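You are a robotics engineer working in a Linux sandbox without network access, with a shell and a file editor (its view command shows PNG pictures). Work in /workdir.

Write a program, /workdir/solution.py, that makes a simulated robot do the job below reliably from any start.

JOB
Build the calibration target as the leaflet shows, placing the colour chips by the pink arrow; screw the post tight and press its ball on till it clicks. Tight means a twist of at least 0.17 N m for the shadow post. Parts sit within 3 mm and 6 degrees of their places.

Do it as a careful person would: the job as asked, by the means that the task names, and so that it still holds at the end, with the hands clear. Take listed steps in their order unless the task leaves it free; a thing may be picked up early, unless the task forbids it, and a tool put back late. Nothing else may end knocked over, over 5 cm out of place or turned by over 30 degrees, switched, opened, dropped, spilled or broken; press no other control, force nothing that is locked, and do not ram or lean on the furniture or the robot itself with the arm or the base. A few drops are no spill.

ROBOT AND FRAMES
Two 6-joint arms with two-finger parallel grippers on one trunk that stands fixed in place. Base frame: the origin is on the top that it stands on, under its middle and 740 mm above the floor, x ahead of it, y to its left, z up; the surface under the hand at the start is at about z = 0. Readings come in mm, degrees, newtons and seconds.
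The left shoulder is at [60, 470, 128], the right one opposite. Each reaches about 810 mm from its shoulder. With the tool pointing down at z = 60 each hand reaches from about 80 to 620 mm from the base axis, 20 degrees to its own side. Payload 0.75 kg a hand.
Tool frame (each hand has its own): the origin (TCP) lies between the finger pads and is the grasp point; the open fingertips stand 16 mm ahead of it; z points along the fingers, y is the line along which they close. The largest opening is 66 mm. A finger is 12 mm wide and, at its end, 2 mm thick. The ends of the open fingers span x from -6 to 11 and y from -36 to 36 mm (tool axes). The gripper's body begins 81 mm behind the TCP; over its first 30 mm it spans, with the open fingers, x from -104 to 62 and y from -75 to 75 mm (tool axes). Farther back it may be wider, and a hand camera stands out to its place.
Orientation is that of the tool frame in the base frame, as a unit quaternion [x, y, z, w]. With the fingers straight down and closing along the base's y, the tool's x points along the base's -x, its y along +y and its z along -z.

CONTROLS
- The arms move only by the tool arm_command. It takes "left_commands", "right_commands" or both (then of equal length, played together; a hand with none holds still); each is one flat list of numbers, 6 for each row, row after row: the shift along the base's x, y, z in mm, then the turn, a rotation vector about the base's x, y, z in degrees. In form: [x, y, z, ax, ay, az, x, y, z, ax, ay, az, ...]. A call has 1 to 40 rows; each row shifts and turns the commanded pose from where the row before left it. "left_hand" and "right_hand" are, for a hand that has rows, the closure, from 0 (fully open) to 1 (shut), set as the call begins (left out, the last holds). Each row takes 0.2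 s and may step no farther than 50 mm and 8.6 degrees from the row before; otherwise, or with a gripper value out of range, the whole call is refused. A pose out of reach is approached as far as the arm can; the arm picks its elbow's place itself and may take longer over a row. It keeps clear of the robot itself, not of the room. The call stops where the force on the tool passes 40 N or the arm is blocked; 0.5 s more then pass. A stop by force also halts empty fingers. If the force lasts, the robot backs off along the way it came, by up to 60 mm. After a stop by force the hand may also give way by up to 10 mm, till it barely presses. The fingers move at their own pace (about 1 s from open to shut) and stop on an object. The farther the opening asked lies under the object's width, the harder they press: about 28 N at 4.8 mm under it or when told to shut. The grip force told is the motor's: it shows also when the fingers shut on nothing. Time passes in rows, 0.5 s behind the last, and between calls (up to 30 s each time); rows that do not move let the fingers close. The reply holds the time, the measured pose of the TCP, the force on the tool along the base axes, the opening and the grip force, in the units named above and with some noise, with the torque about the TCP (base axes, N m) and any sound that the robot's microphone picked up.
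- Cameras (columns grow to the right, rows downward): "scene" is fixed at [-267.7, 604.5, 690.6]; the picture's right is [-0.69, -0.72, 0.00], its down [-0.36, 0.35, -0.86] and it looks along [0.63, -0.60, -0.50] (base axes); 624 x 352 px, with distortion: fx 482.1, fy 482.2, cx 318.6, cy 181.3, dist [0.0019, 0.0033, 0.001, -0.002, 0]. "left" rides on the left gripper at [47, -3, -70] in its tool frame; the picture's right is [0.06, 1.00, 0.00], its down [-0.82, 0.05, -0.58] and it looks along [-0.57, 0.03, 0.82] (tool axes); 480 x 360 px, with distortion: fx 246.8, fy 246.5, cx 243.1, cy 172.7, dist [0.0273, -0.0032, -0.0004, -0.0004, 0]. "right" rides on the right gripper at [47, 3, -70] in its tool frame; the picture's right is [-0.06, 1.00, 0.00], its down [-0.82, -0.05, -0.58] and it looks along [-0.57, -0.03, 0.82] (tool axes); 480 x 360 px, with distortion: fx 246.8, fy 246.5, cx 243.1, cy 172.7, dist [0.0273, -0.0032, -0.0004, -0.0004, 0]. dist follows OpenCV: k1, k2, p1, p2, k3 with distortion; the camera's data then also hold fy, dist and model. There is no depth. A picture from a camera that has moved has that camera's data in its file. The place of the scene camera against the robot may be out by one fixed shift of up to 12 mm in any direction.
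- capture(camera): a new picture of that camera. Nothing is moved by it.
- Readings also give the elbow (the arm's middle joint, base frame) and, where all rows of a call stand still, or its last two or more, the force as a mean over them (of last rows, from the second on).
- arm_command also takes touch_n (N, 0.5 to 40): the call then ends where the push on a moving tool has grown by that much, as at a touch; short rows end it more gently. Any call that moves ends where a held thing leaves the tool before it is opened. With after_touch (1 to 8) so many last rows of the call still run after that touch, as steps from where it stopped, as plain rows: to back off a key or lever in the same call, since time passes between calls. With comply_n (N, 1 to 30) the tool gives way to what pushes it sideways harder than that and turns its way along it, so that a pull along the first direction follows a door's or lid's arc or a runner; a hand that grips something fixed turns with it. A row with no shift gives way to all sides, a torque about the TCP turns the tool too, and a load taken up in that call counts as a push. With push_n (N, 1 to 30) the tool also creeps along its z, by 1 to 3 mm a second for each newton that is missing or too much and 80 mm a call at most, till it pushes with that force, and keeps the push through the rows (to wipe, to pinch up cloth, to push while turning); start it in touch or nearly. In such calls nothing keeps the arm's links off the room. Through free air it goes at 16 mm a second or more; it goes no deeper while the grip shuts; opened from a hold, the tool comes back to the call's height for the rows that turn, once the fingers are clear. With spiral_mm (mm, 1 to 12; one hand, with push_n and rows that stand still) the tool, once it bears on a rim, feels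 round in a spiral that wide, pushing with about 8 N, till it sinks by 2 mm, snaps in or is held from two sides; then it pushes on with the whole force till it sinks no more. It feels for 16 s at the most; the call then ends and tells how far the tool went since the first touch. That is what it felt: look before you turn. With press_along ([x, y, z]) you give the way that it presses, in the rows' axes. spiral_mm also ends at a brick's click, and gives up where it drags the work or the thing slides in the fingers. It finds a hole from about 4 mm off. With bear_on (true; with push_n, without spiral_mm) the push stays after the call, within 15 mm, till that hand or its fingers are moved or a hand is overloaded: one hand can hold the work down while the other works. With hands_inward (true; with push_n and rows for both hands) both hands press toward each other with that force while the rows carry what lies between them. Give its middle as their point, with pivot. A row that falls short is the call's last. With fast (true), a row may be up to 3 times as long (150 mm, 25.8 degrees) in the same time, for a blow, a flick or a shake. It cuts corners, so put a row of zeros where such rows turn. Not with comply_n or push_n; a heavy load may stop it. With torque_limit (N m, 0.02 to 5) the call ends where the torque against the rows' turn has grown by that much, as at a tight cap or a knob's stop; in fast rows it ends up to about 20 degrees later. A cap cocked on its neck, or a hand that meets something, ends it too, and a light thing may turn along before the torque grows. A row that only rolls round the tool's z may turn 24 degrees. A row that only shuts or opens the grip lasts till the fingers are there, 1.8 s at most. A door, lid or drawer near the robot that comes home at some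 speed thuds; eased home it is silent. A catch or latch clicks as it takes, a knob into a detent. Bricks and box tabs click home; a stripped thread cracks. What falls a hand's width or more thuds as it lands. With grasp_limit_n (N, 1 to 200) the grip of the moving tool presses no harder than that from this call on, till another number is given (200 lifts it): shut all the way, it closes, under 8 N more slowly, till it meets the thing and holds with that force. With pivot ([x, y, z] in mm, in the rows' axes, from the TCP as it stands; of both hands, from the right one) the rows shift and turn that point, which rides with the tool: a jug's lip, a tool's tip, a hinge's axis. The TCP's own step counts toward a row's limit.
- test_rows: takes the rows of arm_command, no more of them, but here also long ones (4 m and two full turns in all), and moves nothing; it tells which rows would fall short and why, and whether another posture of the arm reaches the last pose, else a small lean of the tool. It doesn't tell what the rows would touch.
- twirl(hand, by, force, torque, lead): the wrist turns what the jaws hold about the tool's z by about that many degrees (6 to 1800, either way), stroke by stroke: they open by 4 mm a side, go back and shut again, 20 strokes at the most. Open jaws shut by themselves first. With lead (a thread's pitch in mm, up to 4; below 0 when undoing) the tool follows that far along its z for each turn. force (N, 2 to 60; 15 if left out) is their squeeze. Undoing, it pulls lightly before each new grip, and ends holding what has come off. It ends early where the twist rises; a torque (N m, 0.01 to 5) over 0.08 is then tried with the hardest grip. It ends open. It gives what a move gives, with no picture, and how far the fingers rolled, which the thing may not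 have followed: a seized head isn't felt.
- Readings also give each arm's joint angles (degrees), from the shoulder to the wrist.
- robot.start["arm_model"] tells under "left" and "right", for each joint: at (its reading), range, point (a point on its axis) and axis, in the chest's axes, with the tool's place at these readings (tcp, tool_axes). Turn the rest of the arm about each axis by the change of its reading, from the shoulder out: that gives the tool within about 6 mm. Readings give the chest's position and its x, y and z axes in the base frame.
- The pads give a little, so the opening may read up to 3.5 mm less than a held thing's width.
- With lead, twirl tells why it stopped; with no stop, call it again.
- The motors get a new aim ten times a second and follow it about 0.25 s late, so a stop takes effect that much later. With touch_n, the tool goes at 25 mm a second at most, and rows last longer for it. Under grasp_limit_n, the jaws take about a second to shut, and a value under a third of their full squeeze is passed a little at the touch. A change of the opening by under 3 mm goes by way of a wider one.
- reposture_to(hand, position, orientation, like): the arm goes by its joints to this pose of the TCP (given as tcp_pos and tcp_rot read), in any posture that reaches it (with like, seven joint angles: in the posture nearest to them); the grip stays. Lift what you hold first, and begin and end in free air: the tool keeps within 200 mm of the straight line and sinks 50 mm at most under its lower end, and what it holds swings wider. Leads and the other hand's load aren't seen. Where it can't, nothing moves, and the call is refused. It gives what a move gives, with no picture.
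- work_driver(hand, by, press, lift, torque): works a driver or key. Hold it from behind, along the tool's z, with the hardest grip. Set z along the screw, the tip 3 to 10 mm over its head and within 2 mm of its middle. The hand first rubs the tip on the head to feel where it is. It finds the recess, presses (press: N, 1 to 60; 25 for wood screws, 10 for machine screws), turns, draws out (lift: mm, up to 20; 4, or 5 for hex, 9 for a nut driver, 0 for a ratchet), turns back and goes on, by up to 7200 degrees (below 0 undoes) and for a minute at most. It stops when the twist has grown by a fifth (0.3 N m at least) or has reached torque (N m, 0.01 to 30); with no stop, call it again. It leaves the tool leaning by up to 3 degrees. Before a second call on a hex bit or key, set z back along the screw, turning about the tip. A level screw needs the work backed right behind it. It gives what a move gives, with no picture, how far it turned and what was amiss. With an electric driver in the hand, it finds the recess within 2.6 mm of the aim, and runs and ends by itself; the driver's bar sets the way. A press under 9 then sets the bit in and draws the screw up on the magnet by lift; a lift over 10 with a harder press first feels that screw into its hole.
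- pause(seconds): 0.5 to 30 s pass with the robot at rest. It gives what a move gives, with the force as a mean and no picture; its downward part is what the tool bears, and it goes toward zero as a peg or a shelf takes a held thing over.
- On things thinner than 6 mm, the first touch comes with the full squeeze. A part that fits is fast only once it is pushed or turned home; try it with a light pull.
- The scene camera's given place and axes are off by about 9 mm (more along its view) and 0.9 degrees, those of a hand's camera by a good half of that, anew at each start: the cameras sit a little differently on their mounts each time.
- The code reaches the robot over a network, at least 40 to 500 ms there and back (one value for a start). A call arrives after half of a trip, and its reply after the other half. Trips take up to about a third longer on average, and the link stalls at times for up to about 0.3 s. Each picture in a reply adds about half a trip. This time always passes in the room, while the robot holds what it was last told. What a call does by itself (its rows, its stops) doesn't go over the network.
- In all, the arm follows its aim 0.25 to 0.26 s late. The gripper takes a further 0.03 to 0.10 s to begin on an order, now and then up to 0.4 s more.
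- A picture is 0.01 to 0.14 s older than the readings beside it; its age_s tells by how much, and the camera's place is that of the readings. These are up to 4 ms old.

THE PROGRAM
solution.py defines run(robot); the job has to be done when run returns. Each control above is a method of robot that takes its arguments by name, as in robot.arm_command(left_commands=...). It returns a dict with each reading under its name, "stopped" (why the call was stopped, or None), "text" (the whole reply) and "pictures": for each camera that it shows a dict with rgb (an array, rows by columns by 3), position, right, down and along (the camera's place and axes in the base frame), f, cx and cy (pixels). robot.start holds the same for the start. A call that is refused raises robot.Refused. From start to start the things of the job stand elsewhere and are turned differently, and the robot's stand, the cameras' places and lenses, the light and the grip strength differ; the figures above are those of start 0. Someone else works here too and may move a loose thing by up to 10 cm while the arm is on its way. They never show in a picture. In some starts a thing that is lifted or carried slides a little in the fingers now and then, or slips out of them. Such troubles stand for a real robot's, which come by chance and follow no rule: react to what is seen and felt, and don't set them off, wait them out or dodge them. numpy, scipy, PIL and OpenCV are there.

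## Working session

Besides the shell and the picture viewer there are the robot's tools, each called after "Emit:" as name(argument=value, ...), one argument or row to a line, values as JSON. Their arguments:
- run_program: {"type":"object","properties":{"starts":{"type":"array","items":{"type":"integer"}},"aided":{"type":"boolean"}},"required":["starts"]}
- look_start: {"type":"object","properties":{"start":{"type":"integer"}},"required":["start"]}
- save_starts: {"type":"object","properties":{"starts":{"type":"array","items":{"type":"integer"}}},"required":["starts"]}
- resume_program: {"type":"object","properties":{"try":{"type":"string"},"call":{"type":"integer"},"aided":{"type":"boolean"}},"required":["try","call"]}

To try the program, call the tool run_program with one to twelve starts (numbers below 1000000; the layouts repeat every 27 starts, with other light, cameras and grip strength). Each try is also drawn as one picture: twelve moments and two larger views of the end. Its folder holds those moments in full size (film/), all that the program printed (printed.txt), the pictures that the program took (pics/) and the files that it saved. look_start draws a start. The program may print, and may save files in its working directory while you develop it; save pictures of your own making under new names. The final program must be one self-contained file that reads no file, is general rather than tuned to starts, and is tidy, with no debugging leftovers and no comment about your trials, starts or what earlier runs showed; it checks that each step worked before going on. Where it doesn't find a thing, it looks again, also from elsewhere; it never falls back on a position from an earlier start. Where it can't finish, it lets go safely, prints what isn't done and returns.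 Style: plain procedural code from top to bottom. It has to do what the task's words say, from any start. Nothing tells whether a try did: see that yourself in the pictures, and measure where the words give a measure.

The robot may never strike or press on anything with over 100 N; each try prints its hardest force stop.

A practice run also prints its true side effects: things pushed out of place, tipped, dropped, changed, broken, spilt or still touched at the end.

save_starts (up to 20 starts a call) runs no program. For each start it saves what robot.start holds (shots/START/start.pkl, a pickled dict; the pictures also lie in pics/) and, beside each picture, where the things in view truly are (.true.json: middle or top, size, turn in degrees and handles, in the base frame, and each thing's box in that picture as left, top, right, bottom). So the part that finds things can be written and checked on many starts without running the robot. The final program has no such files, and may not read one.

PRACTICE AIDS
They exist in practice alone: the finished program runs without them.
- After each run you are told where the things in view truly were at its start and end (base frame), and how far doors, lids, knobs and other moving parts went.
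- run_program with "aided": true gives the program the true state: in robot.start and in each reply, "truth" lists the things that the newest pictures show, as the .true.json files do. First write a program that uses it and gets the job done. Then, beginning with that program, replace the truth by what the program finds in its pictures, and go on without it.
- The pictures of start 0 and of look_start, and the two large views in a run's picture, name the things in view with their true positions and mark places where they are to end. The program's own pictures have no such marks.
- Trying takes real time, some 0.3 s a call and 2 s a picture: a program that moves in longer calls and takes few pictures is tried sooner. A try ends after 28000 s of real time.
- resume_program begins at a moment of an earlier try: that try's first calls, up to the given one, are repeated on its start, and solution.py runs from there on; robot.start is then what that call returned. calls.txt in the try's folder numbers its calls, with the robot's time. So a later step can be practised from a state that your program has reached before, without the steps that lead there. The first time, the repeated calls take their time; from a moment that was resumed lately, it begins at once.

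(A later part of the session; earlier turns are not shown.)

Emit:
run_program(
  starts=[115,125,126,128,129,130,122,123,133,134,109,110],
)

```text
start 115: the program ran to its end; ended at 715 s after 403 calls; force stops 0; side effects: none; picture: runs/043_start115/film.png
truly, at the start (base frame, mm): target plate middle [360.0, -187.0, 30.0], turned -90.0 degrees; black target ring middle [491.0, -464.0, 17.0], turned 98.0 degrees; grey target ring middle [163.0, -372.0, 7.0], turned 94.0 degrees; white target ring middle [272.0, -381.0, 17.0], turned -55.0 degrees; red colour chip middle [481.0, -21.0, 19.0], turned -165.0 degrees; orange colour chip middle [347.0, 29.0, 19.0], turned 120.0 degrees; yellow colour chip middle [297.0, 100.0, 9.0], turned -112.0 degrees; green colour chip middle [401.0, -40.0, 19.0], turned -97.0 degrees; blue colour chip middle [350.0, -47.0, 19.0], turned -96.0 degrees; purple colour chip middle [270.0, -47.0, 19.0], turned -79.0 degrees; shadow post middle [333.0, -540.0, 32.0], turned -76.0 degrees; post ball middle [184.0, -425.0, 10.0], turned -152.0 degrees; orange t-shirt middle [480.0, 189.0, 39.0], its own corners (two of the hem, then the upper outer ends) [[475.0, 108.0, 6.0], [457.0, 184.0, 5.0], [578.0, 205.0, 5.0], [407.0, 128.0, 7.0]], the middle of its top edge [533.0, 281.0, 6.0], 17% lying open; target kit board middle [360.0, -232.0, 8.0], turned -90.0 degrees; leaflet middle [629.0, -210.0, 133.0], turned -90.0 degrees; laundry basket middle [490.0, 287.0, 38.0], turned -180.0 degrees
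truly, at the end (base frame, mm): target plate middle [359.0, -189.0, 30.0], turned -91.0 degrees; black target ring middle [359.0, -190.0, 32.0], turned 51.0 degrees; grey target ring middle [359.0, -189.0, 33.0], turned 92.0 degrees; white target ring middle [359.0, -189.0, 33.0], turned -28.0 degrees; red colour chip middle [419.0, -190.0, 35.0], turned 178.0 degrees; orange colour chip middle [327.0, -240.0, 35.0], turned 148.0 degrees; yellow colour chip middle [330.0, -137.0, 35.0], turned -152.0 degrees; green colour chip middle [388.0, -242.0, 35.0], turned -151.0 degrees; blue colour chip middle [390.0, -138.0, 35.0], turned -121.0 degrees; purple colour chip middle [298.0, -188.0, 35.0], turned -91.0 degrees; shadow post middle [359.0, -189.0, 70.0], turned 116.0 degrees; post ball middle [359.0, -189.0, 105.0], turned -138.0 degrees; target kit board middle [360.0, -232.0, 8.0], turned -90.0 degrees; leaflet middle [629.0, -210.0, 133.0], turned -90.0 degrees; blue t-shirt middle [508.0, 408.0, 39.0], its own corners (two of the hem, then the upper outer ends) [[569.0, 433.0, 5.0], [518.0, 386.0, 5.0], [401.0, 419.0, 5.0], [484.0, 448.0, 5.0]], the middle of its top edge [492.0, 428.0, 82.0], 17% lying open; laundry basket middle [490.0, 287.0, 38.0], turned -180.0 degrees
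The calibration target is built; the post was tightened with 0.28 N m.

start 125: the program ran to its end; ended at 736 s after 423 calls; force stops 0; side effects: none; picture: runs/043_start125/film.png
truly, at the start (base frame, mm): target plate middle [360.0, -187.0, 30.0], turned -90.0 degrees; black target ring middle [327.0, -540.0, 7.0], turned 112.0 degrees; grey target ring middle [281.0, -354.0, 17.0], turned 131.0 degrees; white target ring middle [189.0, -312.0, 12.0], turned -61.0 degrees; red colour chip middle [426.0, 33.0, 19.0], turned -83.0 degrees; orange colour chip middle [350.0, 13.0, 19.0], turned -104.0 degrees; yellow colour chip middle [226.0, 68.0, 11.0], turned -116.0 degrees; green colour chip middle [430.0, -47.0, 19.0], turned -70.0 degrees; blue colour chip middle [375.0, -35.0, 19.0], turned 5.0 degrees; purple colour chip middle [335.0, -27.0, 19.0], turned -83.0 degrees; shadow post middle [352.0, -398.0, 42.0], turned 138.0 degrees; post ball middle [280.0, -442.0, 20.0], turned 83.0 degrees; blue t-shirt middle [508.0, 408.0, 39.0], its own corners (two of the hem, then the upper outer ends) [[569.0, 434.0, 5.0], [518.0, 386.0, 5.0], [401.0, 419.0, 5.0], [484.0, 448.0, 5.0]], the middle of its top edge [492.0, 429.0, 82.0], 17% lying open; target kit board middle [360.0, -232.0, 8.0], turned -90.0 degrees; laundry basket middle [490.0, 288.0, 38.0], turned -180.0 degrees; orange t-shirt middle [480.0, 189.0, 39.0], its own corners (two of the hem, then the upper outer ends) [[475.0, 108.0, 6.0], [457.0, 184.0, 5.0], [578.0, 206.0, 5.0], [407.0, 128.0, 7.0]], the middle of its top edge [533.0, 281.0, 6.0], 17% lying open
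truly, at the end (base frame, mm): target plate middle [360.0, -187.0, 30.0], turned -90.0 degrees; black target ring middle [360.0, -186.0, 32.0], turned -157.0 degrees; grey target ring middle [360.0, -186.0, 33.0], turned 146.0 degrees; white target ring middle [360.0, -185.0, 33.0], turned -15.0 degrees; red colour chip middle [420.0, -187.0, 35.0], turned -91.0 degrees; orange colour chip middle [330.0, -239.0, 35.0], turned -120.0 degrees; yellow colour chip middle [330.0, -135.0, 35.0], turned -60.0 degrees; green colour chip middle [390.0, -239.0, 35.0], turned -60.0 degrees; blue colour chip middle [390.0, -135.0, 35.0], turned -30.0 degrees; purple colour chip middle [300.0, -186.0, 35.0], turned -90.0 degrees; shadow post middle [360.0, -187.0, 70.0], turned -52.0 degrees; post ball middle [360.0, -187.0, 105.0], turned 115.0 degrees; target kit board middle [360.0, -232.0, 8.0], turned -90.0 degrees; leaflet middle [630.0, -188.0, 133.0], turned -90.0 degrees; blue t-shirt middle [508.0, 408.0, 39.0], its own corners (two of the hem, then the upper outer ends) [[569.0, 434.0, 5.0], [518.0, 386.0, 5.0], [401.0, 419.0, 5.0], [484.0, 448.0, 5.0]], the middle of its top edge [492.0, 429.0, 82.0], 17% lying open; laundry basket middle [490.0, 288.0, 38.0], turned -180.0 degrees
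The calibration target is built; the post was tightened with 0.28 N m.

start 126: the program ran to its end; ended at 685 s after 393 calls; force stops 0; side effects: none; picture: runs/043_start126/film.png
truly, at the start (base frame, mm): target plate middle [355.0, -188.0, 30.0], turned -90.0 degrees; black target ring middle [199.0, -292.0, 14.0], turned -24.0 degrees; grey target ring middle [305.0, -507.0, 17.0], turned 162.0 degrees; white target ring middle [272.0, -347.0, 17.0], turned -77.0 degrees; red colour chip middle [425.0, 34.0, 19.0], turned 105.0 degrees; orange colour chip middle [347.0, 36.0, 19.0], turned -132.0 degrees; yellow colour chip middle [230.0, 73.0, 11.0], turned -116.0 degrees; green colour chip middle [426.0, -49.0, 19.0], turned -70.0 degrees; blue colour chip middle [237.0, -44.0, 19.0], turned -110.0 degrees; purple colour chip middle [168.0, -5.0, 9.0], turned -158.0 degrees; shadow post middle [486.0, -384.0, 42.0], turned -64.0 degrees; post ball middle [455.0, -508.0, 20.0], turned -72.0 degrees; blue t-shirt middle [508.0, 408.0, 39.0], its own corners (two of the hem, then the upper outer ends) [[569.0, 433.0, 5.0], [518.0, 386.0, 5.0], [401.0, 419.0, 5.0], [484.0, 448.0, 5.0]], the middle of its top edge [492.0, 428.0, 82.0], 17% lying open; target kit board middle [355.0, -233.0, 8.0], turned -90.0 degrees; laundry basket middle [490.0, 287.0, 38.0], turned -180.0 degrees; orange t-shirt middle [480.0, 189.0, 39.0], its own corners (two of the hem, then the upper outer ends) [[475.0, 108.0, 6.0], [457.0, 184.0, 5.0], [578.0, 205.0, 5.0], [407.0, 128.0, 7.0]], the middle of its top edge [533.0, 281.0, 6.0], 17% lying open
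truly, at the end (base frame, mm): target plate middle [355.0, -189.0, 30.0], turned -90.0 degrees; black target ring middle [355.0, -189.0, 32.0], turned -157.0 degrees; grey target ring middle [355.0, -189.0, 33.0], turned -140.0 degrees; white target ring middle [354.0, -190.0, 33.0], turned -64.0 degrees; red colour chip middle [415.0, -189.0, 35.0], turned 90.0 degrees; orange colour chip middle [325.0, -240.0, 35.0], turned -120.0 degrees; yellow colour chip middle [326.0, -136.0, 35.0], turned 30.0 degrees; green colour chip middle [385.0, -241.0, 35.0], turned -60.0 degrees; blue colour chip middle [386.0, -137.0, 35.0], turned -120.0 degrees; purple colour chip middle [295.0, -188.0, 35.0], turned 180.0 degrees; shadow post middle [355.0, -189.0, 70.0], turned 20.0 degrees; post ball middle [355.0, -189.0, 105.0], turned -29.0 degrees; target kit board middle [355.0, -233.0, 8.0], turned -90.0 degrees; leaflet middle [623.0, -166.0, 133.0], turned -91.0 degrees; blue t-shirt middle [508.0, 408.0, 39.0], its own corners (two of the hem, then the upper outer ends) [[569.0, 433.0, 5.0], [518.0, 386.0, 5.0], [401.0, 419.0, 5.0], [484.0, 448.0, 5.0]], the middle of its top edge [492.0, 428.0, 82.0], 17% lying open; laundry basket middle [490.0, 287.0, 38.0], turned -180.0 degrees
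The calibration target is built; the post was tightened with 0.30 N m.

start 128: the program ran to its end; ended at 657 s after 380 calls; force stops 0; side effects: none; picture: runs/043_start128/film.png
truly, at the start (base frame, mm): target plate middle [309.0, -217.0, 30.0], turned -88.0 degrees; black target ring middle [322.0, -402.0, 17.0], turned -175.0 degrees; grey target ring middle [245.0, -469.0, 17.0], turned -57.0 degrees; white target ring middle [402.0, -495.0, 17.0], turned 26.0 degrees; red colour chip middle [430.0, 13.0, 19.0], turned -82.0 degrees; orange colour chip middle [350.0, 13.0, 19.0], turned -104.0 degrees; yellow colour chip middle [308.0, 36.0, 19.0], turned -179.0 degrees; green colour chip middle [388.0, -3.0, 19.0], turned 179.0 degrees; blue colour chip middle [350.0, -47.0, 19.0], turned -96.0 degrees; purple colour chip middle [178.0, -13.0, 9.0], turned -129.0 degrees; shadow post middle [461.0, -328.0, 42.0], turned -42.0 degrees; post ball middle [469.0, -430.0, 20.0], turned 58.0 degrees; blue t-shirt middle [508.0, 408.0, 39.0], its own corners (two of the hem, then the upper outer ends) [[569.0, 433.0, 5.0], [518.0, 386.0, 5.0], [401.0, 419.0, 5.0], [484.0, 448.0, 5.0]], the middle of its top edge [492.0, 428.0, 82.0], 17% lying open; laundry basket middle [490.0, 287.0, 38.0], turned -180.0 degrees; target kit board middle [360.0, -232.0, 8.0], turned -90.0 degrees; orange t-shirt middle [480.0, 189.0, 39.0], its own corners (two of the hem, then the upper outer ends) [[475.0, 108.0, 6.0], [457.0, 184.0, 5.0], [578.0, 205.0, 5.0], [407.0, 128.0, 7.0]], the middle of its top edge [533.0, 281.0, 6.0], 17% lying open
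truly, at the end (base frame, mm): target plate middle [309.0, -217.0, 30.0], turned -88.0 degrees; black target ring middle [309.0, -217.0, 32.0], turned -145.0 degrees; grey target ring middle [310.0, -217.0, 33.0], turned -10.0 degrees; white target ring middle [310.0, -217.0, 33.0], turned 74.0 degrees; red colour chip middle [369.0, -215.0, 35.0], turned 1.0 degrees; orange colour chip middle [281.0, -270.0, 35.0], turned -118.0 degrees; yellow colour chip middle [278.0, -166.0, 35.0], turned 122.0 degrees; green colour chip middle [341.0, -268.0, 35.0], turned 123.0 degrees; blue colour chip middle [337.0, -164.0, 35.0], turned -118.0 degrees; purple colour chip middle [249.0, -219.0, 35.0], turned -178.0 degrees; shadow post middle [309.0, -217.0, 70.0], turned 69.0 degrees; post ball middle [309.0, -217.0, 105.0], turned 61.0 degrees; target kit board middle [360.0, -232.0, 8.0], turned -90.0 degrees; blue t-shirt middle [508.0, 408.0, 39.0], its own corners (two of the hem, then the upper outer ends) [[569.0, 433.0, 5.0], [518.0, 386.0, 5.0], [401.0, 419.0, 5.0], [484.0, 448.0, 5.0]], the middle of its top edge [492.0, 428.0, 82.0], 17% lying open; leaflet middle [630.0, -188.0, 133.0], turned -90.0 degrees; laundry basket middle [490.0, 287.0, 38.0], turned -180.0 degrees
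The calibration target is built; the post was tightened with 0.27 N m.

start 129: the program ran to its end; ended at 1019 s after 469 calls; force stops 0; side effects: none; picture: runs/043_start129/film.png
truly, at the start (base frame, mm): target plate middle [214.0, -204.0, 30.0], turned 24.0 degrees; black target ring middle [474.0, -490.0, 17.0], turned -123.0 degrees; grey target ring middle [439.0, -174.0, 17.0], turned -72.0 degrees; white target ring middle [211.0, -375.0, 17.0], turned 25.0 degrees; red colour chip middle [421.0, 2.0, 19.0], turned -82.0 degrees; orange colour chip middle [314.0, 84.0, 9.0], turned 130.0 degrees; yellow colour chip middle [242.0, 100.0, 9.0], turned 138.0 degrees; green colour chip middle [398.0, -53.0, 19.0], turned -61.0 degrees; blue colour chip middle [302.0, -63.0, 19.0], turned 46.0 degrees; purple colour chip middle [184.0, -35.0, 11.0], turned 112.0 degrees; shadow post middle [232.0, -464.0, 42.0], turned 17.0 degrees; post ball middle [363.0, -540.0, 10.0], turned -63.0 degrees; blue t-shirt middle [508.0, 408.0, 39.0], its own corners (two of the hem, then the upper outer ends) [[569.0, 434.0, 5.0], [518.0, 386.0, 5.0], [401.0, 419.0, 5.0], [484.0, 448.0, 5.0]], the middle of its top edge [492.0, 429.0, 82.0], 17% lying open; laundry basket middle [490.0, 288.0, 38.0], turned -180.0 degrees; orange t-shirt middle [480.0, 189.0, 39.0], its own corners (two of the hem, then the upper outer ends) [[475.0, 108.0, 6.0], [457.0, 184.0, 5.0], [578.0, 206.0, 5.0], [407.0, 128.0, 7.0]], the middle of its top edge [533.0, 281.0, 6.0], 17% lying open; target kit board middle [350.0, -243.0, 8.0], turned -90.0 degrees
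truly, at the end (base frame, mm): target plate middle [214.0, -204.0, 30.0], turned 24.0 degrees; black target ring middle [215.0, -204.0, 32.0], turned -8.0 degrees; grey target ring middle [215.0, -204.0, 33.0], turned -49.0 degrees; white target ring middle [216.0, -203.0, 33.0], turned 47.0 degrees; red colour chip middle [190.0, -150.0, 35.0], turned -66.0 degrees; orange colour chip middle [274.0, -210.0, 35.0], turned 174.0 degrees; yellow colour chip middle [179.0, -253.0, 35.0], turned 144.0 degrees; green colour chip middle [249.0, -156.0, 35.0], turned -36.0 degrees; blue colour chip middle [155.0, -199.0, 37.0], turned 84.0 degrees; purple colour chip middle [239.0, -259.0, 35.0], turned -156.0 degrees; shadow post middle [214.0, -204.0, 70.0], turned -159.0 degrees; post ball middle [214.0, -204.0, 105.0], turned 80.0 degrees; blue t-shirt middle [508.0, 408.0, 39.0], its own corners (two of the hem, then the upper outer ends) [[569.0, 434.0, 5.0], [518.0, 386.0, 5.0], [401.0, 419.0, 5.0], [484.0, 448.0, 5.0]], the middle of its top edge [492.0, 429.0, 82.0], 17% lying open; laundry basket middle [490.0, 288.0, 38.0], turned -180.0 degrees; target kit board middle [350.0, -243.0, 8.0], turned -90.0 degrees; orange t-shirt middle [480.0, 189.0, 39.0], its own corners (two of the hem, then the upper outer ends) [[475.0, 108.0, 6.0], [457.0, 184.0, 5.0], [578.0, 206.0, 5.0], [407.0, 128.0, 7.0]], the middle of its top edge [533.0, 281.0, 6.0], 17% lying open
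Mishap: the plate was not where it had been
The calibration target is built; the post was tightened with 0.27 N m.

start 130: the program ran to its end; ended at 707 s after 392 calls; force stops 0; side effects: none; picture: runs/043_start130/film.png
truly, at the start (base frame, mm): target plate middle [209.0, -203.0, 28.0], turned -132.0 degrees; black target ring middle [202.0, -447.0, 13.0], turned 129.0 degrees; grey target ring middle [369.0, -393.0, 17.0], turned 61.0 degrees; white target ring middle [475.0, -434.0, 17.0], turned 69.0 degrees; red colour chip middle [447.0, 18.0, 19.0], turned -160.0 degrees; orange colour chip middle [385.0, 39.0, 19.0], turned 133.0 degrees; yellow colour chip middle [265.0, 85.0, 9.0], turned 99.0 degrees; green colour chip middle [438.0, -99.0, 19.0], turned -85.0 degrees; blue colour chip middle [358.0, -24.0, 19.0], turned 0.0 degrees; purple colour chip middle [187.0, -36.0, 11.0], turned -39.0 degrees; shadow post middle [416.0, -532.0, 32.0], turned 19.0 degrees; post ball middle [213.0, -352.0, 20.0], turned -70.0 degrees; blue t-shirt middle [508.0, 408.0, 39.0], its own corners (two of the hem, then the upper outer ends) [[569.0, 433.0, 5.0], [518.0, 386.0, 5.0], [401.0, 419.0, 5.0], [484.0, 448.0, 5.0]], the middle of its top edge [492.0, 428.0, 82.0], 17% lying open; laundry basket middle [490.0, 287.0, 38.0], turned -180.0 degrees; orange t-shirt middle [480.0, 189.0, 39.0], its own corners (two of the hem, then the upper outer ends) [[475.0, 108.0, 6.0], [457.0, 184.0, 5.0], [578.0, 205.0, 5.0], [407.0, 128.0, 7.0]], the middle of its top edge [533.0, 281.0, 6.0], 17% lying open; target kit board middle [360.0, -232.0, 8.0], turned -90.0 degrees
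truly, at the end (base frame, mm): target plate middle [209.0, -204.0, 28.0], turned -132.0 degrees; black target ring middle [209.0, -203.0, 31.0], turned -132.0 degrees; grey target ring middle [209.0, -203.0, 31.0], turned 109.0 degrees; white target ring middle [209.0, -202.0, 31.0], turned 86.0 degrees; red colour chip middle [253.0, -244.0, 38.0], turned 48.0 degrees; orange colour chip middle [151.0, -223.0, 27.0], turned -162.0 degrees; yellow colour chip middle [220.0, -145.0, 34.0], turned 79.0 degrees; green colour chip middle [196.0, -262.0, 31.0], turned -12.0 degrees; blue colour chip middle [265.0, -185.0, 39.0], turned 19.0 degrees; purple colour chip middle [164.0, -164.0, 28.0], turned -42.0 degrees; shadow post middle [204.0, -204.0, 68.0], turned -68.0 degrees; post ball middle [201.0, -204.0, 103.0], turned -38.0 degrees; blue t-shirt middle [508.0, 408.0, 39.0], its own corners (two of the hem, then the upper outer ends) [[569.0, 433.0, 5.0], [518.0, 386.0, 5.0], [401.0, 419.0, 5.0], [484.0, 448.0, 5.0]], the middle of its top edge [492.0, 428.0, 82.0], 17% lying open; target kit board middle [360.0, -232.0, 8.0], turned -90.0 degrees; laundry basket middle [490.0, 287.0, 38.0], turned -180.0 degrees; orange t-shirt middle [480.0, 189.0, 39.0], its own corners (two of the hem, then the upper outer ends) [[475.0, 108.0, 6.0], [457.0, 184.0, 5.0], [578.0, 205.0, 5.0], [407.0, 128.0, 7.0]], the middle of its top edge [533.0, 281.0, 6.0], 17% lying open
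The calibration target is built; the post was tightened with 0.28 N m.

start 122: the program ran to its end; ended at 780 s after 441 calls; force stops 0; side effects: none; picture: runs/043_start122/film.png
truly, at the start (base frame, mm): target plate middle [180.0, -245.0, 26.0], turned 24.0 degrees; black target ring middle [460.0, -144.0, 17.0], turned -7.0 degrees; grey target ring middle [486.0, -300.0, 17.0], turned -32.0 degrees; white target ring middle [399.0, -413.0, 17.0], turned 159.0 degrees; red colour chip middle [397.0, -27.0, 19.0], turned 82.0 degrees; orange colour chip middle [350.0, 13.0, 19.0], turned -105.0 degrees; yellow colour chip middle [308.0, 1.0, 19.0], turned -169.0 degrees; green colour chip middle [500.0, -104.0, 19.0], turned 78.0 degrees; blue colour chip middle [349.0, -47.0, 19.0], turned -97.0 degrees; purple colour chip middle [279.0, -83.0, 19.0], turned -166.0 degrees; shadow post middle [372.0, -178.0, 42.0], turned 142.0 degrees; post ball middle [412.0, -314.0, 20.0], turned -158.0 degrees; blue t-shirt middle [508.0, 408.0, 39.0], its own corners (two of the hem, then the upper outer ends) [[569.0, 433.0, 5.0], [518.0, 386.0, 5.0], [401.0, 419.0, 5.0], [484.0, 448.0, 5.0]], the middle of its top edge [492.0, 428.0, 82.0], 17% lying open; laundry basket middle [490.0, 287.0, 38.0], turned -180.0 degrees; target kit board middle [356.0, -233.0, 8.0], turned -91.0 degrees; orange t-shirt middle [480.0, 189.0, 39.0], its own corners (two of the hem, then the upper outer ends) [[475.0, 108.0, 6.0], [457.0, 184.0, 5.0], [578.0, 205.0, 5.0], [407.0, 128.0, 7.0]], the middle of its top edge [533.0, 281.0, 6.0], 17% lying open
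truly, at the end (base frame, mm): target plate middle [180.0, -245.0, 26.0], turned 24.0 degrees; black target ring middle [179.0, -245.0, 28.0], turned 33.0 degrees; grey target ring middle [178.0, -245.0, 28.0], turned -9.0 degrees; white target ring middle [178.0, -246.0, 28.0], turned -133.0 degrees; red colour chip middle [155.0, -191.0, 28.0], turned 114.0 degrees; orange colour chip middle [238.0, -251.0, 35.0], turned -96.0 degrees; yellow colour chip middle [144.0, -293.0, 27.0], turned -126.0 degrees; green colour chip middle [214.0, -196.0, 33.0], turned 144.0 degrees; blue colour chip middle [120.0, -239.0, 25.0], turned -96.0 degrees; purple colour chip middle [203.0, -300.0, 32.0], turned -156.0 degrees; shadow post middle [176.0, -245.0, 66.0], turned -58.0 degrees; post ball middle [173.0, -245.0, 101.0], turned -105.0 degrees; target kit board middle [356.0, -233.0, 8.0], turned -91.0 degrees; blue t-shirt middle [508.0, 408.0, 39.0], its own corners (two of the hem, then the upper outer ends) [[569.0, 433.0, 5.0], [518.0, 386.0, 5.0], [401.0, 419.0, 5.0], [484.0, 448.0, 5.0]], the middle of its top edge [492.0, 428.0, 82.0], 17% lying open; laundry basket middle [490.0, 287.0, 38.0], turned -180.0 degrees; orange t-shirt middle [480.0, 189.0, 39.0], its own corners (two of the hem, then the upper outer ends) [[475.0, 108.0, 6.0], [457.0, 184.0, 5.0], [578.0, 205.0, 5.0], [407.0, 128.0, 7.0]], the middle of its top edge [533.0, 281.0, 6.0], 17% lying open
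Mishap: the yellow chip has been moved
The calibration target is built; the post was tightened with 0.31 N m.

start 123: the program ran to its end; ended at 898 s after 428 calls; force stops 0; side effects: none; picture: runs/043_start123/film.png
truly, at the start (base frame, mm): target plate middle [360.0, -187.0, 30.0], turned -90.0 degrees; black target ring middle [498.0, -453.0, 17.0], turned -86.0 degrees; grey target ring middle [205.0, -162.0, 15.0], turned -47.0 degrees; white target ring middle [322.0, -401.0, 17.0], turned -20.0 degrees; red colour chip middle [505.0, 15.0, 19.0], turned 5.0 degrees; orange colour chip middle [389.0, -29.0, 19.0], turned 101.0 degrees; yellow colour chip middle [309.0, 4.0, 19.0], turned -69.0 degrees; green colour chip middle [430.0, -47.0, 19.0], turned -70.0 degrees; blue colour chip middle [350.0, -47.0, 19.0], turned -96.0 degrees; purple colour chip middle [270.0, -47.0, 19.0], turned -79.0 degrees; shadow post middle [245.0, -448.0, 42.0], turned 126.0 degrees; post ball middle [392.0, -499.0, 20.0], turned 14.0 degrees; blue t-shirt middle [508.0, 408.0, 39.0], its own corners (two of the hem, then the upper outer ends) [[569.0, 434.0, 5.0], [518.0, 386.0, 5.0], [401.0, 419.0, 5.0], [484.0, 448.0, 5.0]], the middle of its top edge [492.0, 429.0, 82.0], 17% lying open; laundry basket middle [490.0, 288.0, 38.0], turned -180.0 degrees; orange t-shirt middle [480.0, 189.0, 39.0], its own corners (two of the hem, then the upper outer ends) [[475.0, 108.0, 6.0], [457.0, 184.0, 5.0], [578.0, 206.0, 5.0], [407.0, 128.0, 7.0]], the middle of its top edge [533.0, 281.0, 6.0], 17% lying open; target kit board middle [360.0, -232.0, 8.0], turned -90.0 degrees
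truly, at the end (base frame, mm): target plate middle [360.0, -187.0, 30.0], turned -90.0 degrees; black target ring middle [360.0, -187.0, 32.0], turned -177.0 degrees; grey target ring middle [359.0, -187.0, 33.0], turned -178.0 degrees; white target ring middle [359.0, -187.0, 33.0], turned 10.0 degrees; red colour chip middle [420.0, -187.0, 35.0], turned 180.0 degrees; orange colour chip middle [330.0, -239.0, 35.0], turned 150.0 degrees; yellow colour chip middle [330.0, -135.0, 35.0], turned -60.0 degrees; green colour chip middle [390.0, -239.0, 35.0], turned -60.0 degrees; blue colour chip middle [390.0, -135.0, 35.0], turned -120.0 degrees; purple colour chip middle [300.0, -187.0, 35.0], turned -90.0 degrees; shadow post middle [360.0, -187.0, 70.0], turned -45.0 degrees; post ball middle [360.0, -187.0, 105.0], turned 60.0 degrees; target kit board middle [360.0, -232.0, 8.0], turned -90.0 degrees; blue t-shirt middle [508.0, 408.0, 39.0], its own corners (two of the hem, then the upper outer ends) [[569.0, 434.0, 5.0], [518.0, 386.0, 5.0], [401.0, 419.0, 5.0], [484.0, 448.0, 5.0]], the middle of its top edge [492.0, 429.0, 82.0], 17% lying open; leaflet middle [630.0, -188.0, 133.0], turned -90.0 degrees; laundry basket middle [490.0, 288.0, 38.0], turned -180.0 degrees
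Mishap: the fingers did not close on the red chip
Mishap: the fingers did not close on the red chip
The calibration target is built; the post was tightened with 0.27 N m.

start 133: the program ran to its end; ended at 669 s after 383 calls; force stops 0; side effects: none; picture: runs/043_start133/film.png
truly, at the start (base frame, mm): target plate middle [360.0, -187.0, 30.0], turned -90.0 degrees; black target ring middle [469.0, -351.0, 17.0], turned -152.0 degrees; grey target ring middle [174.0, -297.0, 7.0], turned 153.0 degrees; white target ring middle [397.0, -370.0, 17.0], turned 1.0 degrees; red colour chip middle [403.0, 22.0, 19.0], turned 111.0 degrees; orange colour chip middle [312.0, -4.0, 19.0], turned 129.0 degrees; yellow colour chip middle [294.0, 45.0, 19.0], turned 178.0 degrees; green colour chip middle [457.0, -31.0, 19.0], turned 147.0 degrees; blue colour chip middle [350.0, -47.0, 19.0], turned -96.0 degrees; purple colour chip middle [191.0, -46.0, 9.0], turned -42.0 degrees; shadow post middle [254.0, -502.0, 42.0], turned 145.0 degrees; post ball middle [217.0, -399.0, 20.0], turned 13.0 degrees; blue t-shirt middle [508.0, 408.0, 39.0], its own corners (two of the hem, then the upper outer ends) [[569.0, 434.0, 5.0], [518.0, 386.0, 5.0], [401.0, 419.0, 5.0], [484.0, 448.0, 5.0]], the middle of its top edge [492.0, 429.0, 82.0], 17% lying open; laundry basket middle [490.0, 288.0, 38.0], turned -180.0 degrees; target kit board middle [360.0, -232.0, 8.0], turned -90.0 degrees; orange t-shirt middle [480.0, 189.0, 39.0], its own corners (two of the hem, then the upper outer ends) [[475.0, 108.0, 6.0], [457.0, 184.0, 5.0], [578.0, 206.0, 5.0], [407.0, 128.0, 7.0]], the middle of its top edge [533.0, 281.0, 6.0], 17% lying open
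truly, at the end (base frame, mm): target plate middle [359.0, -188.0, 30.0], turned -90.0 degrees; black target ring middle [359.0, -188.0, 32.0], turned -153.0 degrees; grey target ring middle [359.0, -188.0, 33.0], turned 152.0 degrees; white target ring middle [359.0, -188.0, 33.0], turned 31.0 degrees; red colour chip middle [419.0, -188.0, 35.0], turned 90.0 degrees; orange colour chip middle [329.0, -240.0, 35.0], turned 150.0 degrees; yellow colour chip middle [329.0, -136.0, 35.0], turned 120.0 degrees; green colour chip middle [389.0, -240.0, 35.0], turned 120.0 degrees; blue colour chip middle [389.0, -137.0, 35.0], turned -120.0 degrees; purple colour chip middle [299.0, -188.0, 35.0], turned 0.0 degrees; shadow post middle [359.0, -188.0, 70.0], turned -19.0 degrees; post ball middle [359.0, -188.0, 105.0], turned 28.0 degrees; blue t-shirt middle [508.0, 408.0, 39.0], its own corners (two of the hem, then the upper outer ends) [[569.0, 434.0, 5.0], [518.0, 386.0, 5.0], [401.0, 419.0, 5.0], [484.0, 448.0, 5.0]], the middle of its top edge [492.0, 429.0, 82.0], 17% lying open; target kit board middle [360.0, -232.0, 8.0], turned -90.0 degrees; laundry basket middle [490.0, 288.0, 38.0], turned -180.0 degrees; leaflet middle [630.0, -188.0, 133.0], turned -90.0 degrees
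The calibration target is built; the post was tightened with 0.27 N m.

start 134: the program ran to its end; ended at 869 s after 403 calls; force stops 0; side effects: none; picture: runs/043_start134/film.png
truly, at the start (base frame, mm): target plate middle [360.0, -187.0, 30.0], turned -90.0 degrees; black target ring middle [214.0, -277.0, 17.0], turned 67.0 degrees; grey target ring middle [249.0, -506.0, 17.0], turned 131.0 degrees; white target ring middle [507.0, -479.0, 17.0], turned 48.0 degrees; red colour chip middle [433.0, -31.0, 19.0], turned 32.0 degrees; orange colour chip middle [360.0, 26.0, 19.0], turned 96.0 degrees; yellow colour chip middle [294.0, 62.0, 13.0], turned 70.0 degrees; green colour chip middle [507.0, -75.0, 19.0], turned 21.0 degrees; blue colour chip middle [350.0, -47.0, 19.0], turned -96.0 degrees; purple colour chip middle [270.0, -47.0, 19.0], turned -79.0 degrees; shadow post middle [196.0, -345.0, 32.0], turned -60.0 degrees; post ball middle [396.0, -501.0, 20.0], turned 60.0 degrees; orange t-shirt middle [480.0, 189.0, 39.0], its own corners (two of the hem, then the upper outer ends) [[475.0, 108.0, 6.0], [457.0, 184.0, 5.0], [578.0, 205.0, 5.0], [407.0, 128.0, 7.0]], the middle of its top edge [533.0, 281.0, 6.0], 17% lying open; target kit board middle [360.0, -232.0, 8.0], turned -90.0 degrees; laundry basket middle [490.0, 287.0, 38.0], turned -180.0 degrees; leaflet middle [630.0, -188.0, 133.0], turned -90.0 degrees
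truly, at the end (base frame, mm): target plate middle [360.0, -187.0, 30.0], turned -90.0 degrees; black target ring middle [360.0, -187.0, 32.0], turned 54.0 degrees; grey target ring middle [360.0, -186.0, 33.0], turned -169.0 degrees; white target ring middle [360.0, -186.0, 33.0], turned -72.0 degrees; red colour chip middle [420.0, -187.0, 35.0], turned 0.0 degrees; orange colour chip middle [330.0, -239.0, 35.0], turned 60.0 degrees; yellow colour chip middle [330.0, -135.0, 35.0], turned 120.0 degrees; green colour chip middle [390.0, -239.0, 35.0], turned -150.0 degrees; blue colour chip middle [390.0, -135.0, 35.0], turned -119.0 degrees; purple colour chip middle [300.0, -187.0, 35.0], turned -90.0 degrees; shadow post middle [360.0, -187.0, 70.0], turned 123.0 degrees; post ball middle [360.0, -187.0, 105.0], turned 106.0 degrees; target kit board middle [360.0, -232.0, 8.0], turned -90.0 degrees; blue t-shirt middle [508.0, 408.0, 39.0], its own corners (two of the hem, then the upper outer ends) [[569.0, 433.0, 5.0], [518.0, 386.0, 5.0], [401.0, 419.0, 5.0], [484.0, 448.0, 5.0]], the middle of its top edge [492.0, 428.0, 82.0], 17% lying open; leaflet middle [630.0, -188.0, 133.0], turned -90.0 degrees; laundry basket middle [490.0, 287.0, 38.0], turned -180.0 degrees
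The calibration target is built; the post was tightened with 0.26 N m.

start 109: the program ran to its end; ended at 901 s after 430 calls; force stops 0; side effects: none; picture: runs/043_start109/film.png
truly, at the start (base frame, mm): target plate middle [371.0, -252.0, 30.0], turned 164.0 degrees; black target ring middle [235.0, -533.0, 7.0], turned -4.0 degrees; grey target ring middle [152.0, -186.0, 7.0], turned -169.0 degrees; white target ring middle [456.0, -446.0, 17.0], turned 150.0 degrees; red colour chip middle [382.0, -3.0, 19.0], turned 162.0 degrees; orange colour chip middle [296.0, 76.0, 9.0], turned 69.0 degrees; yellow colour chip middle [254.0, 88.0, 9.0], turned -179.0 degrees; green colour chip middle [443.0, -40.0, 19.0], turned -43.0 degrees; blue colour chip middle [330.0, -31.0, 19.0], turned -4.0 degrees; purple colour chip middle [193.0, -17.0, 11.0], turned 80.0 degrees; shadow post middle [211.0, -353.0, 42.0], turned 154.0 degrees; post ball middle [196.0, -451.0, 10.0], turned 99.0 degrees; blue t-shirt middle [508.0, 408.0, 39.0], its own corners (two of the hem, then the upper outer ends) [[569.0, 434.0, 5.0], [518.0, 386.0, 5.0], [401.0, 419.0, 5.0], [484.0, 448.0, 5.0]], the middle of its top edge [492.0, 429.0, 82.0], 17% lying open; target kit board middle [360.0, -232.0, 8.0], turned -90.0 degrees; laundry basket middle [490.0, 288.0, 38.0], turned -180.0 degrees; orange t-shirt middle [480.0, 189.0, 39.0], its own corners (two of the hem, then the upper outer ends) [[475.0, 108.0, 6.0], [457.0, 184.0, 5.0], [578.0, 206.0, 5.0], [407.0, 128.0, 7.0]], the middle of its top edge [533.0, 281.0, 6.0], 17% lying open
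truly, at the end (base frame, mm): target plate middle [371.0, -252.0, 30.0], turned 164.0 degrees; black target ring middle [370.0, -252.0, 32.0], turned 100.0 degrees; grey target ring middle [370.0, -252.0, 33.0], turned 145.0 degrees; white target ring middle [370.0, -252.0, 33.0], turned 178.0 degrees; red colour chip middle [354.0, -310.0, 35.0], turned 164.0 degrees; orange colour chip middle [329.0, -209.0, 35.0], turned 45.0 degrees; yellow colour chip middle [429.0, -237.0, 35.0], turned 104.0 degrees; green colour chip middle [313.0, -266.0, 35.0], turned -76.0 degrees; blue colour chip middle [413.0, -294.0, 35.0], turned -46.0 degrees; purple colour chip middle [387.0, -194.0, 35.0], turned -105.0 degrees; shadow post middle [371.0, -252.0, 70.0], turned -67.0 degrees; post ball middle [371.0, -252.0, 105.0], turned 130.0 degrees; target kit board middle [360.0, -232.0, 8.0], turned -90.0 degrees; blue t-shirt middle [508.0, 408.0, 39.0], its own corners (two of the hem, then the upper outer ends) [[569.0, 434.0, 5.0], [518.0, 386.0, 5.0], [401.0, 419.0, 5.0], [484.0, 448.0, 5.0]], the middle of its top edge [492.0, 429.0, 82.0], 17% lying open; leaflet middle [630.0, -188.0, 133.0], turned -90.0 degrees; laundry basket middle [490.0, 288.0, 38.0], turned -180.0 degrees
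The calibration target is built; the post was tightened with 0.28 N m.

start 110: the program ran to its end; ended at 722 s after 401 calls; force stops 0; side effects: none; picture: runs/043_start110/film.png
truly, at the start (base frame, mm): target plate middle [272.0, -187.0, 30.0], turned 68.0 degrees; black target ring middle [478.0, -358.0, 17.0], turned 151.0 degrees; grey target ring middle [338.0, -524.0, 13.0], turned -31.0 degrees; white target ring middle [254.0, -490.0, 17.0], turned -104.0 degrees; red colour chip middle [339.0, 37.0, 19.0], turned -51.0 degrees; orange colour chip middle [311.0, 83.0, 9.0], turned -12.0 degrees; yellow colour chip middle [191.0, 44.0, 9.0], turned 158.0 degrees; green colour chip middle [428.0, -100.0, 19.0], turned 17.0 degrees; blue colour chip middle [247.0, -28.0, 19.0], turned 94.0 degrees; purple colour chip middle [166.0, -28.0, 9.0], turned -80.0 degrees; shadow post middle [340.0, -385.0, 42.0], turned -154.0 degrees; post ball middle [318.0, -341.0, 20.0], turned 144.0 degrees; blue t-shirt middle [508.0, 408.0, 39.0], its own corners (two of the hem, then the upper outer ends) [[569.0, 434.0, 5.0], [518.0, 386.0, 5.0], [401.0, 419.0, 5.0], [484.0, 448.0, 5.0]], the middle of its top edge [492.0, 429.0, 82.0], 17% lying open; laundry basket middle [490.0, 288.0, 38.0], turned -180.0 degrees; orange t-shirt middle [480.0, 189.0, 39.0], its own corners (two of the hem, then the upper outer ends) [[475.0, 108.0, 6.0], [457.0, 184.0, 5.0], [578.0, 206.0, 5.0], [407.0, 128.0, 7.0]], the middle of its top edge [533.0, 281.0, 6.0], 17% lying open; target kit board middle [360.0, -232.0, 8.0], turned -90.0 degrees
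truly, at the end (base frame, mm): target plate middle [272.0, -188.0, 30.0], turned 68.0 degrees; black target ring middle [272.0, -187.0, 32.0], turned 145.0 degrees; grey target ring middle [272.0, -187.0, 33.0], turned 111.0 degrees; white target ring middle [273.0, -187.0, 33.0], turned -49.0 degrees; red colour chip middle [215.0, -165.0, 35.0], turned -22.0 degrees; orange colour chip middle [319.0, -150.0, 35.0], turned -52.0 degrees; yellow colour chip middle [280.0, -247.0, 35.0], turned 98.0 degrees; green colour chip middle [263.0, -129.0, 35.0], turned 8.0 degrees; blue colour chip middle [224.0, -224.0, 35.0], turned 38.0 degrees; purple colour chip middle [327.0, -209.0, 35.0], turned -112.0 degrees; shadow post middle [272.0, -188.0, 70.0], turned 12.0 degrees; post ball middle [272.0, -188.0, 105.0], turned 167.0 degrees; target kit board middle [360.0, -232.0, 8.0], turned -90.0 degrees; blue t-shirt middle [508.0, 408.0, 39.0], its own corners (two of the hem, then the upper outer ends) [[569.0, 434.0, 5.0], [518.0, 386.0, 5.0], [401.0, 419.0, 5.0], [484.0, 448.0, 5.0]], the middle of its top edge [492.0, 429.0, 82.0], 17% lying open; laundry basket middle [490.0, 288.0, 38.0], turned -180.0 degrees; leaflet middle [630.0, -188.0, 133.0], turned -90.0 degrees
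The calibration target is built; the post was tightened with 0.29 N m.
```

```bash
cd /workdir; ls runs/043_start129 runs/043_start129/film; ls runs/043_start129/pics | grep png | wc -l; head -c 600 runs/043_start129/calls.txt; tail -5 runs/043_start129/calls.txt | cut -c1-200
```

```text
runs/043_start129:
calls.txt
film
film.png
pics
printed.txt
solution.py

runs/043_start129/film:
00_0s.png
01_23s.png
02_102s.png
03_131s.png
04_191s.png
05_240s.png
06_340s.png
07_424s.png
08_590s.png
09_730s.png
10_951s.png
11_1019s.png
110
1 0.9 s reposture_to
2 3.0 s arm_command
3 3.4 s capture
4 5.5 s arm_command
5 6.0 s capture
6 8.6 s arm_command
7 9.0 s capture
8 11.7 s arm_command
9 12.1 s capture
10 16.2 s arm_command
11 16.8 s capture
12 19.6 s arm_command
13 19.9 s capture
14 23.5 s arm_command
15 23.9 s capture
16 26.2 s arm_command
17 26.6 s capture
18 33.1 s arm_command
19 33.5 s capture
20 35.8 s arm_command
21 36.2 s capture
22 39.6 s arm_command
23 40.0 s capture
24 43.1 s arm_command
25 43.5 s capture
26 45.6 s arm_command
27 46.0 s capture
28 49.2 s arm_command
29 49.6 s capture
30 52.7 s arm_command
31 53.2 s c465 1007.4 s capture
466 1015.2 s arm_command
467 1015.6 s capture
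468 1017.1 s arm_command
469 1018.5 s arm_command
```

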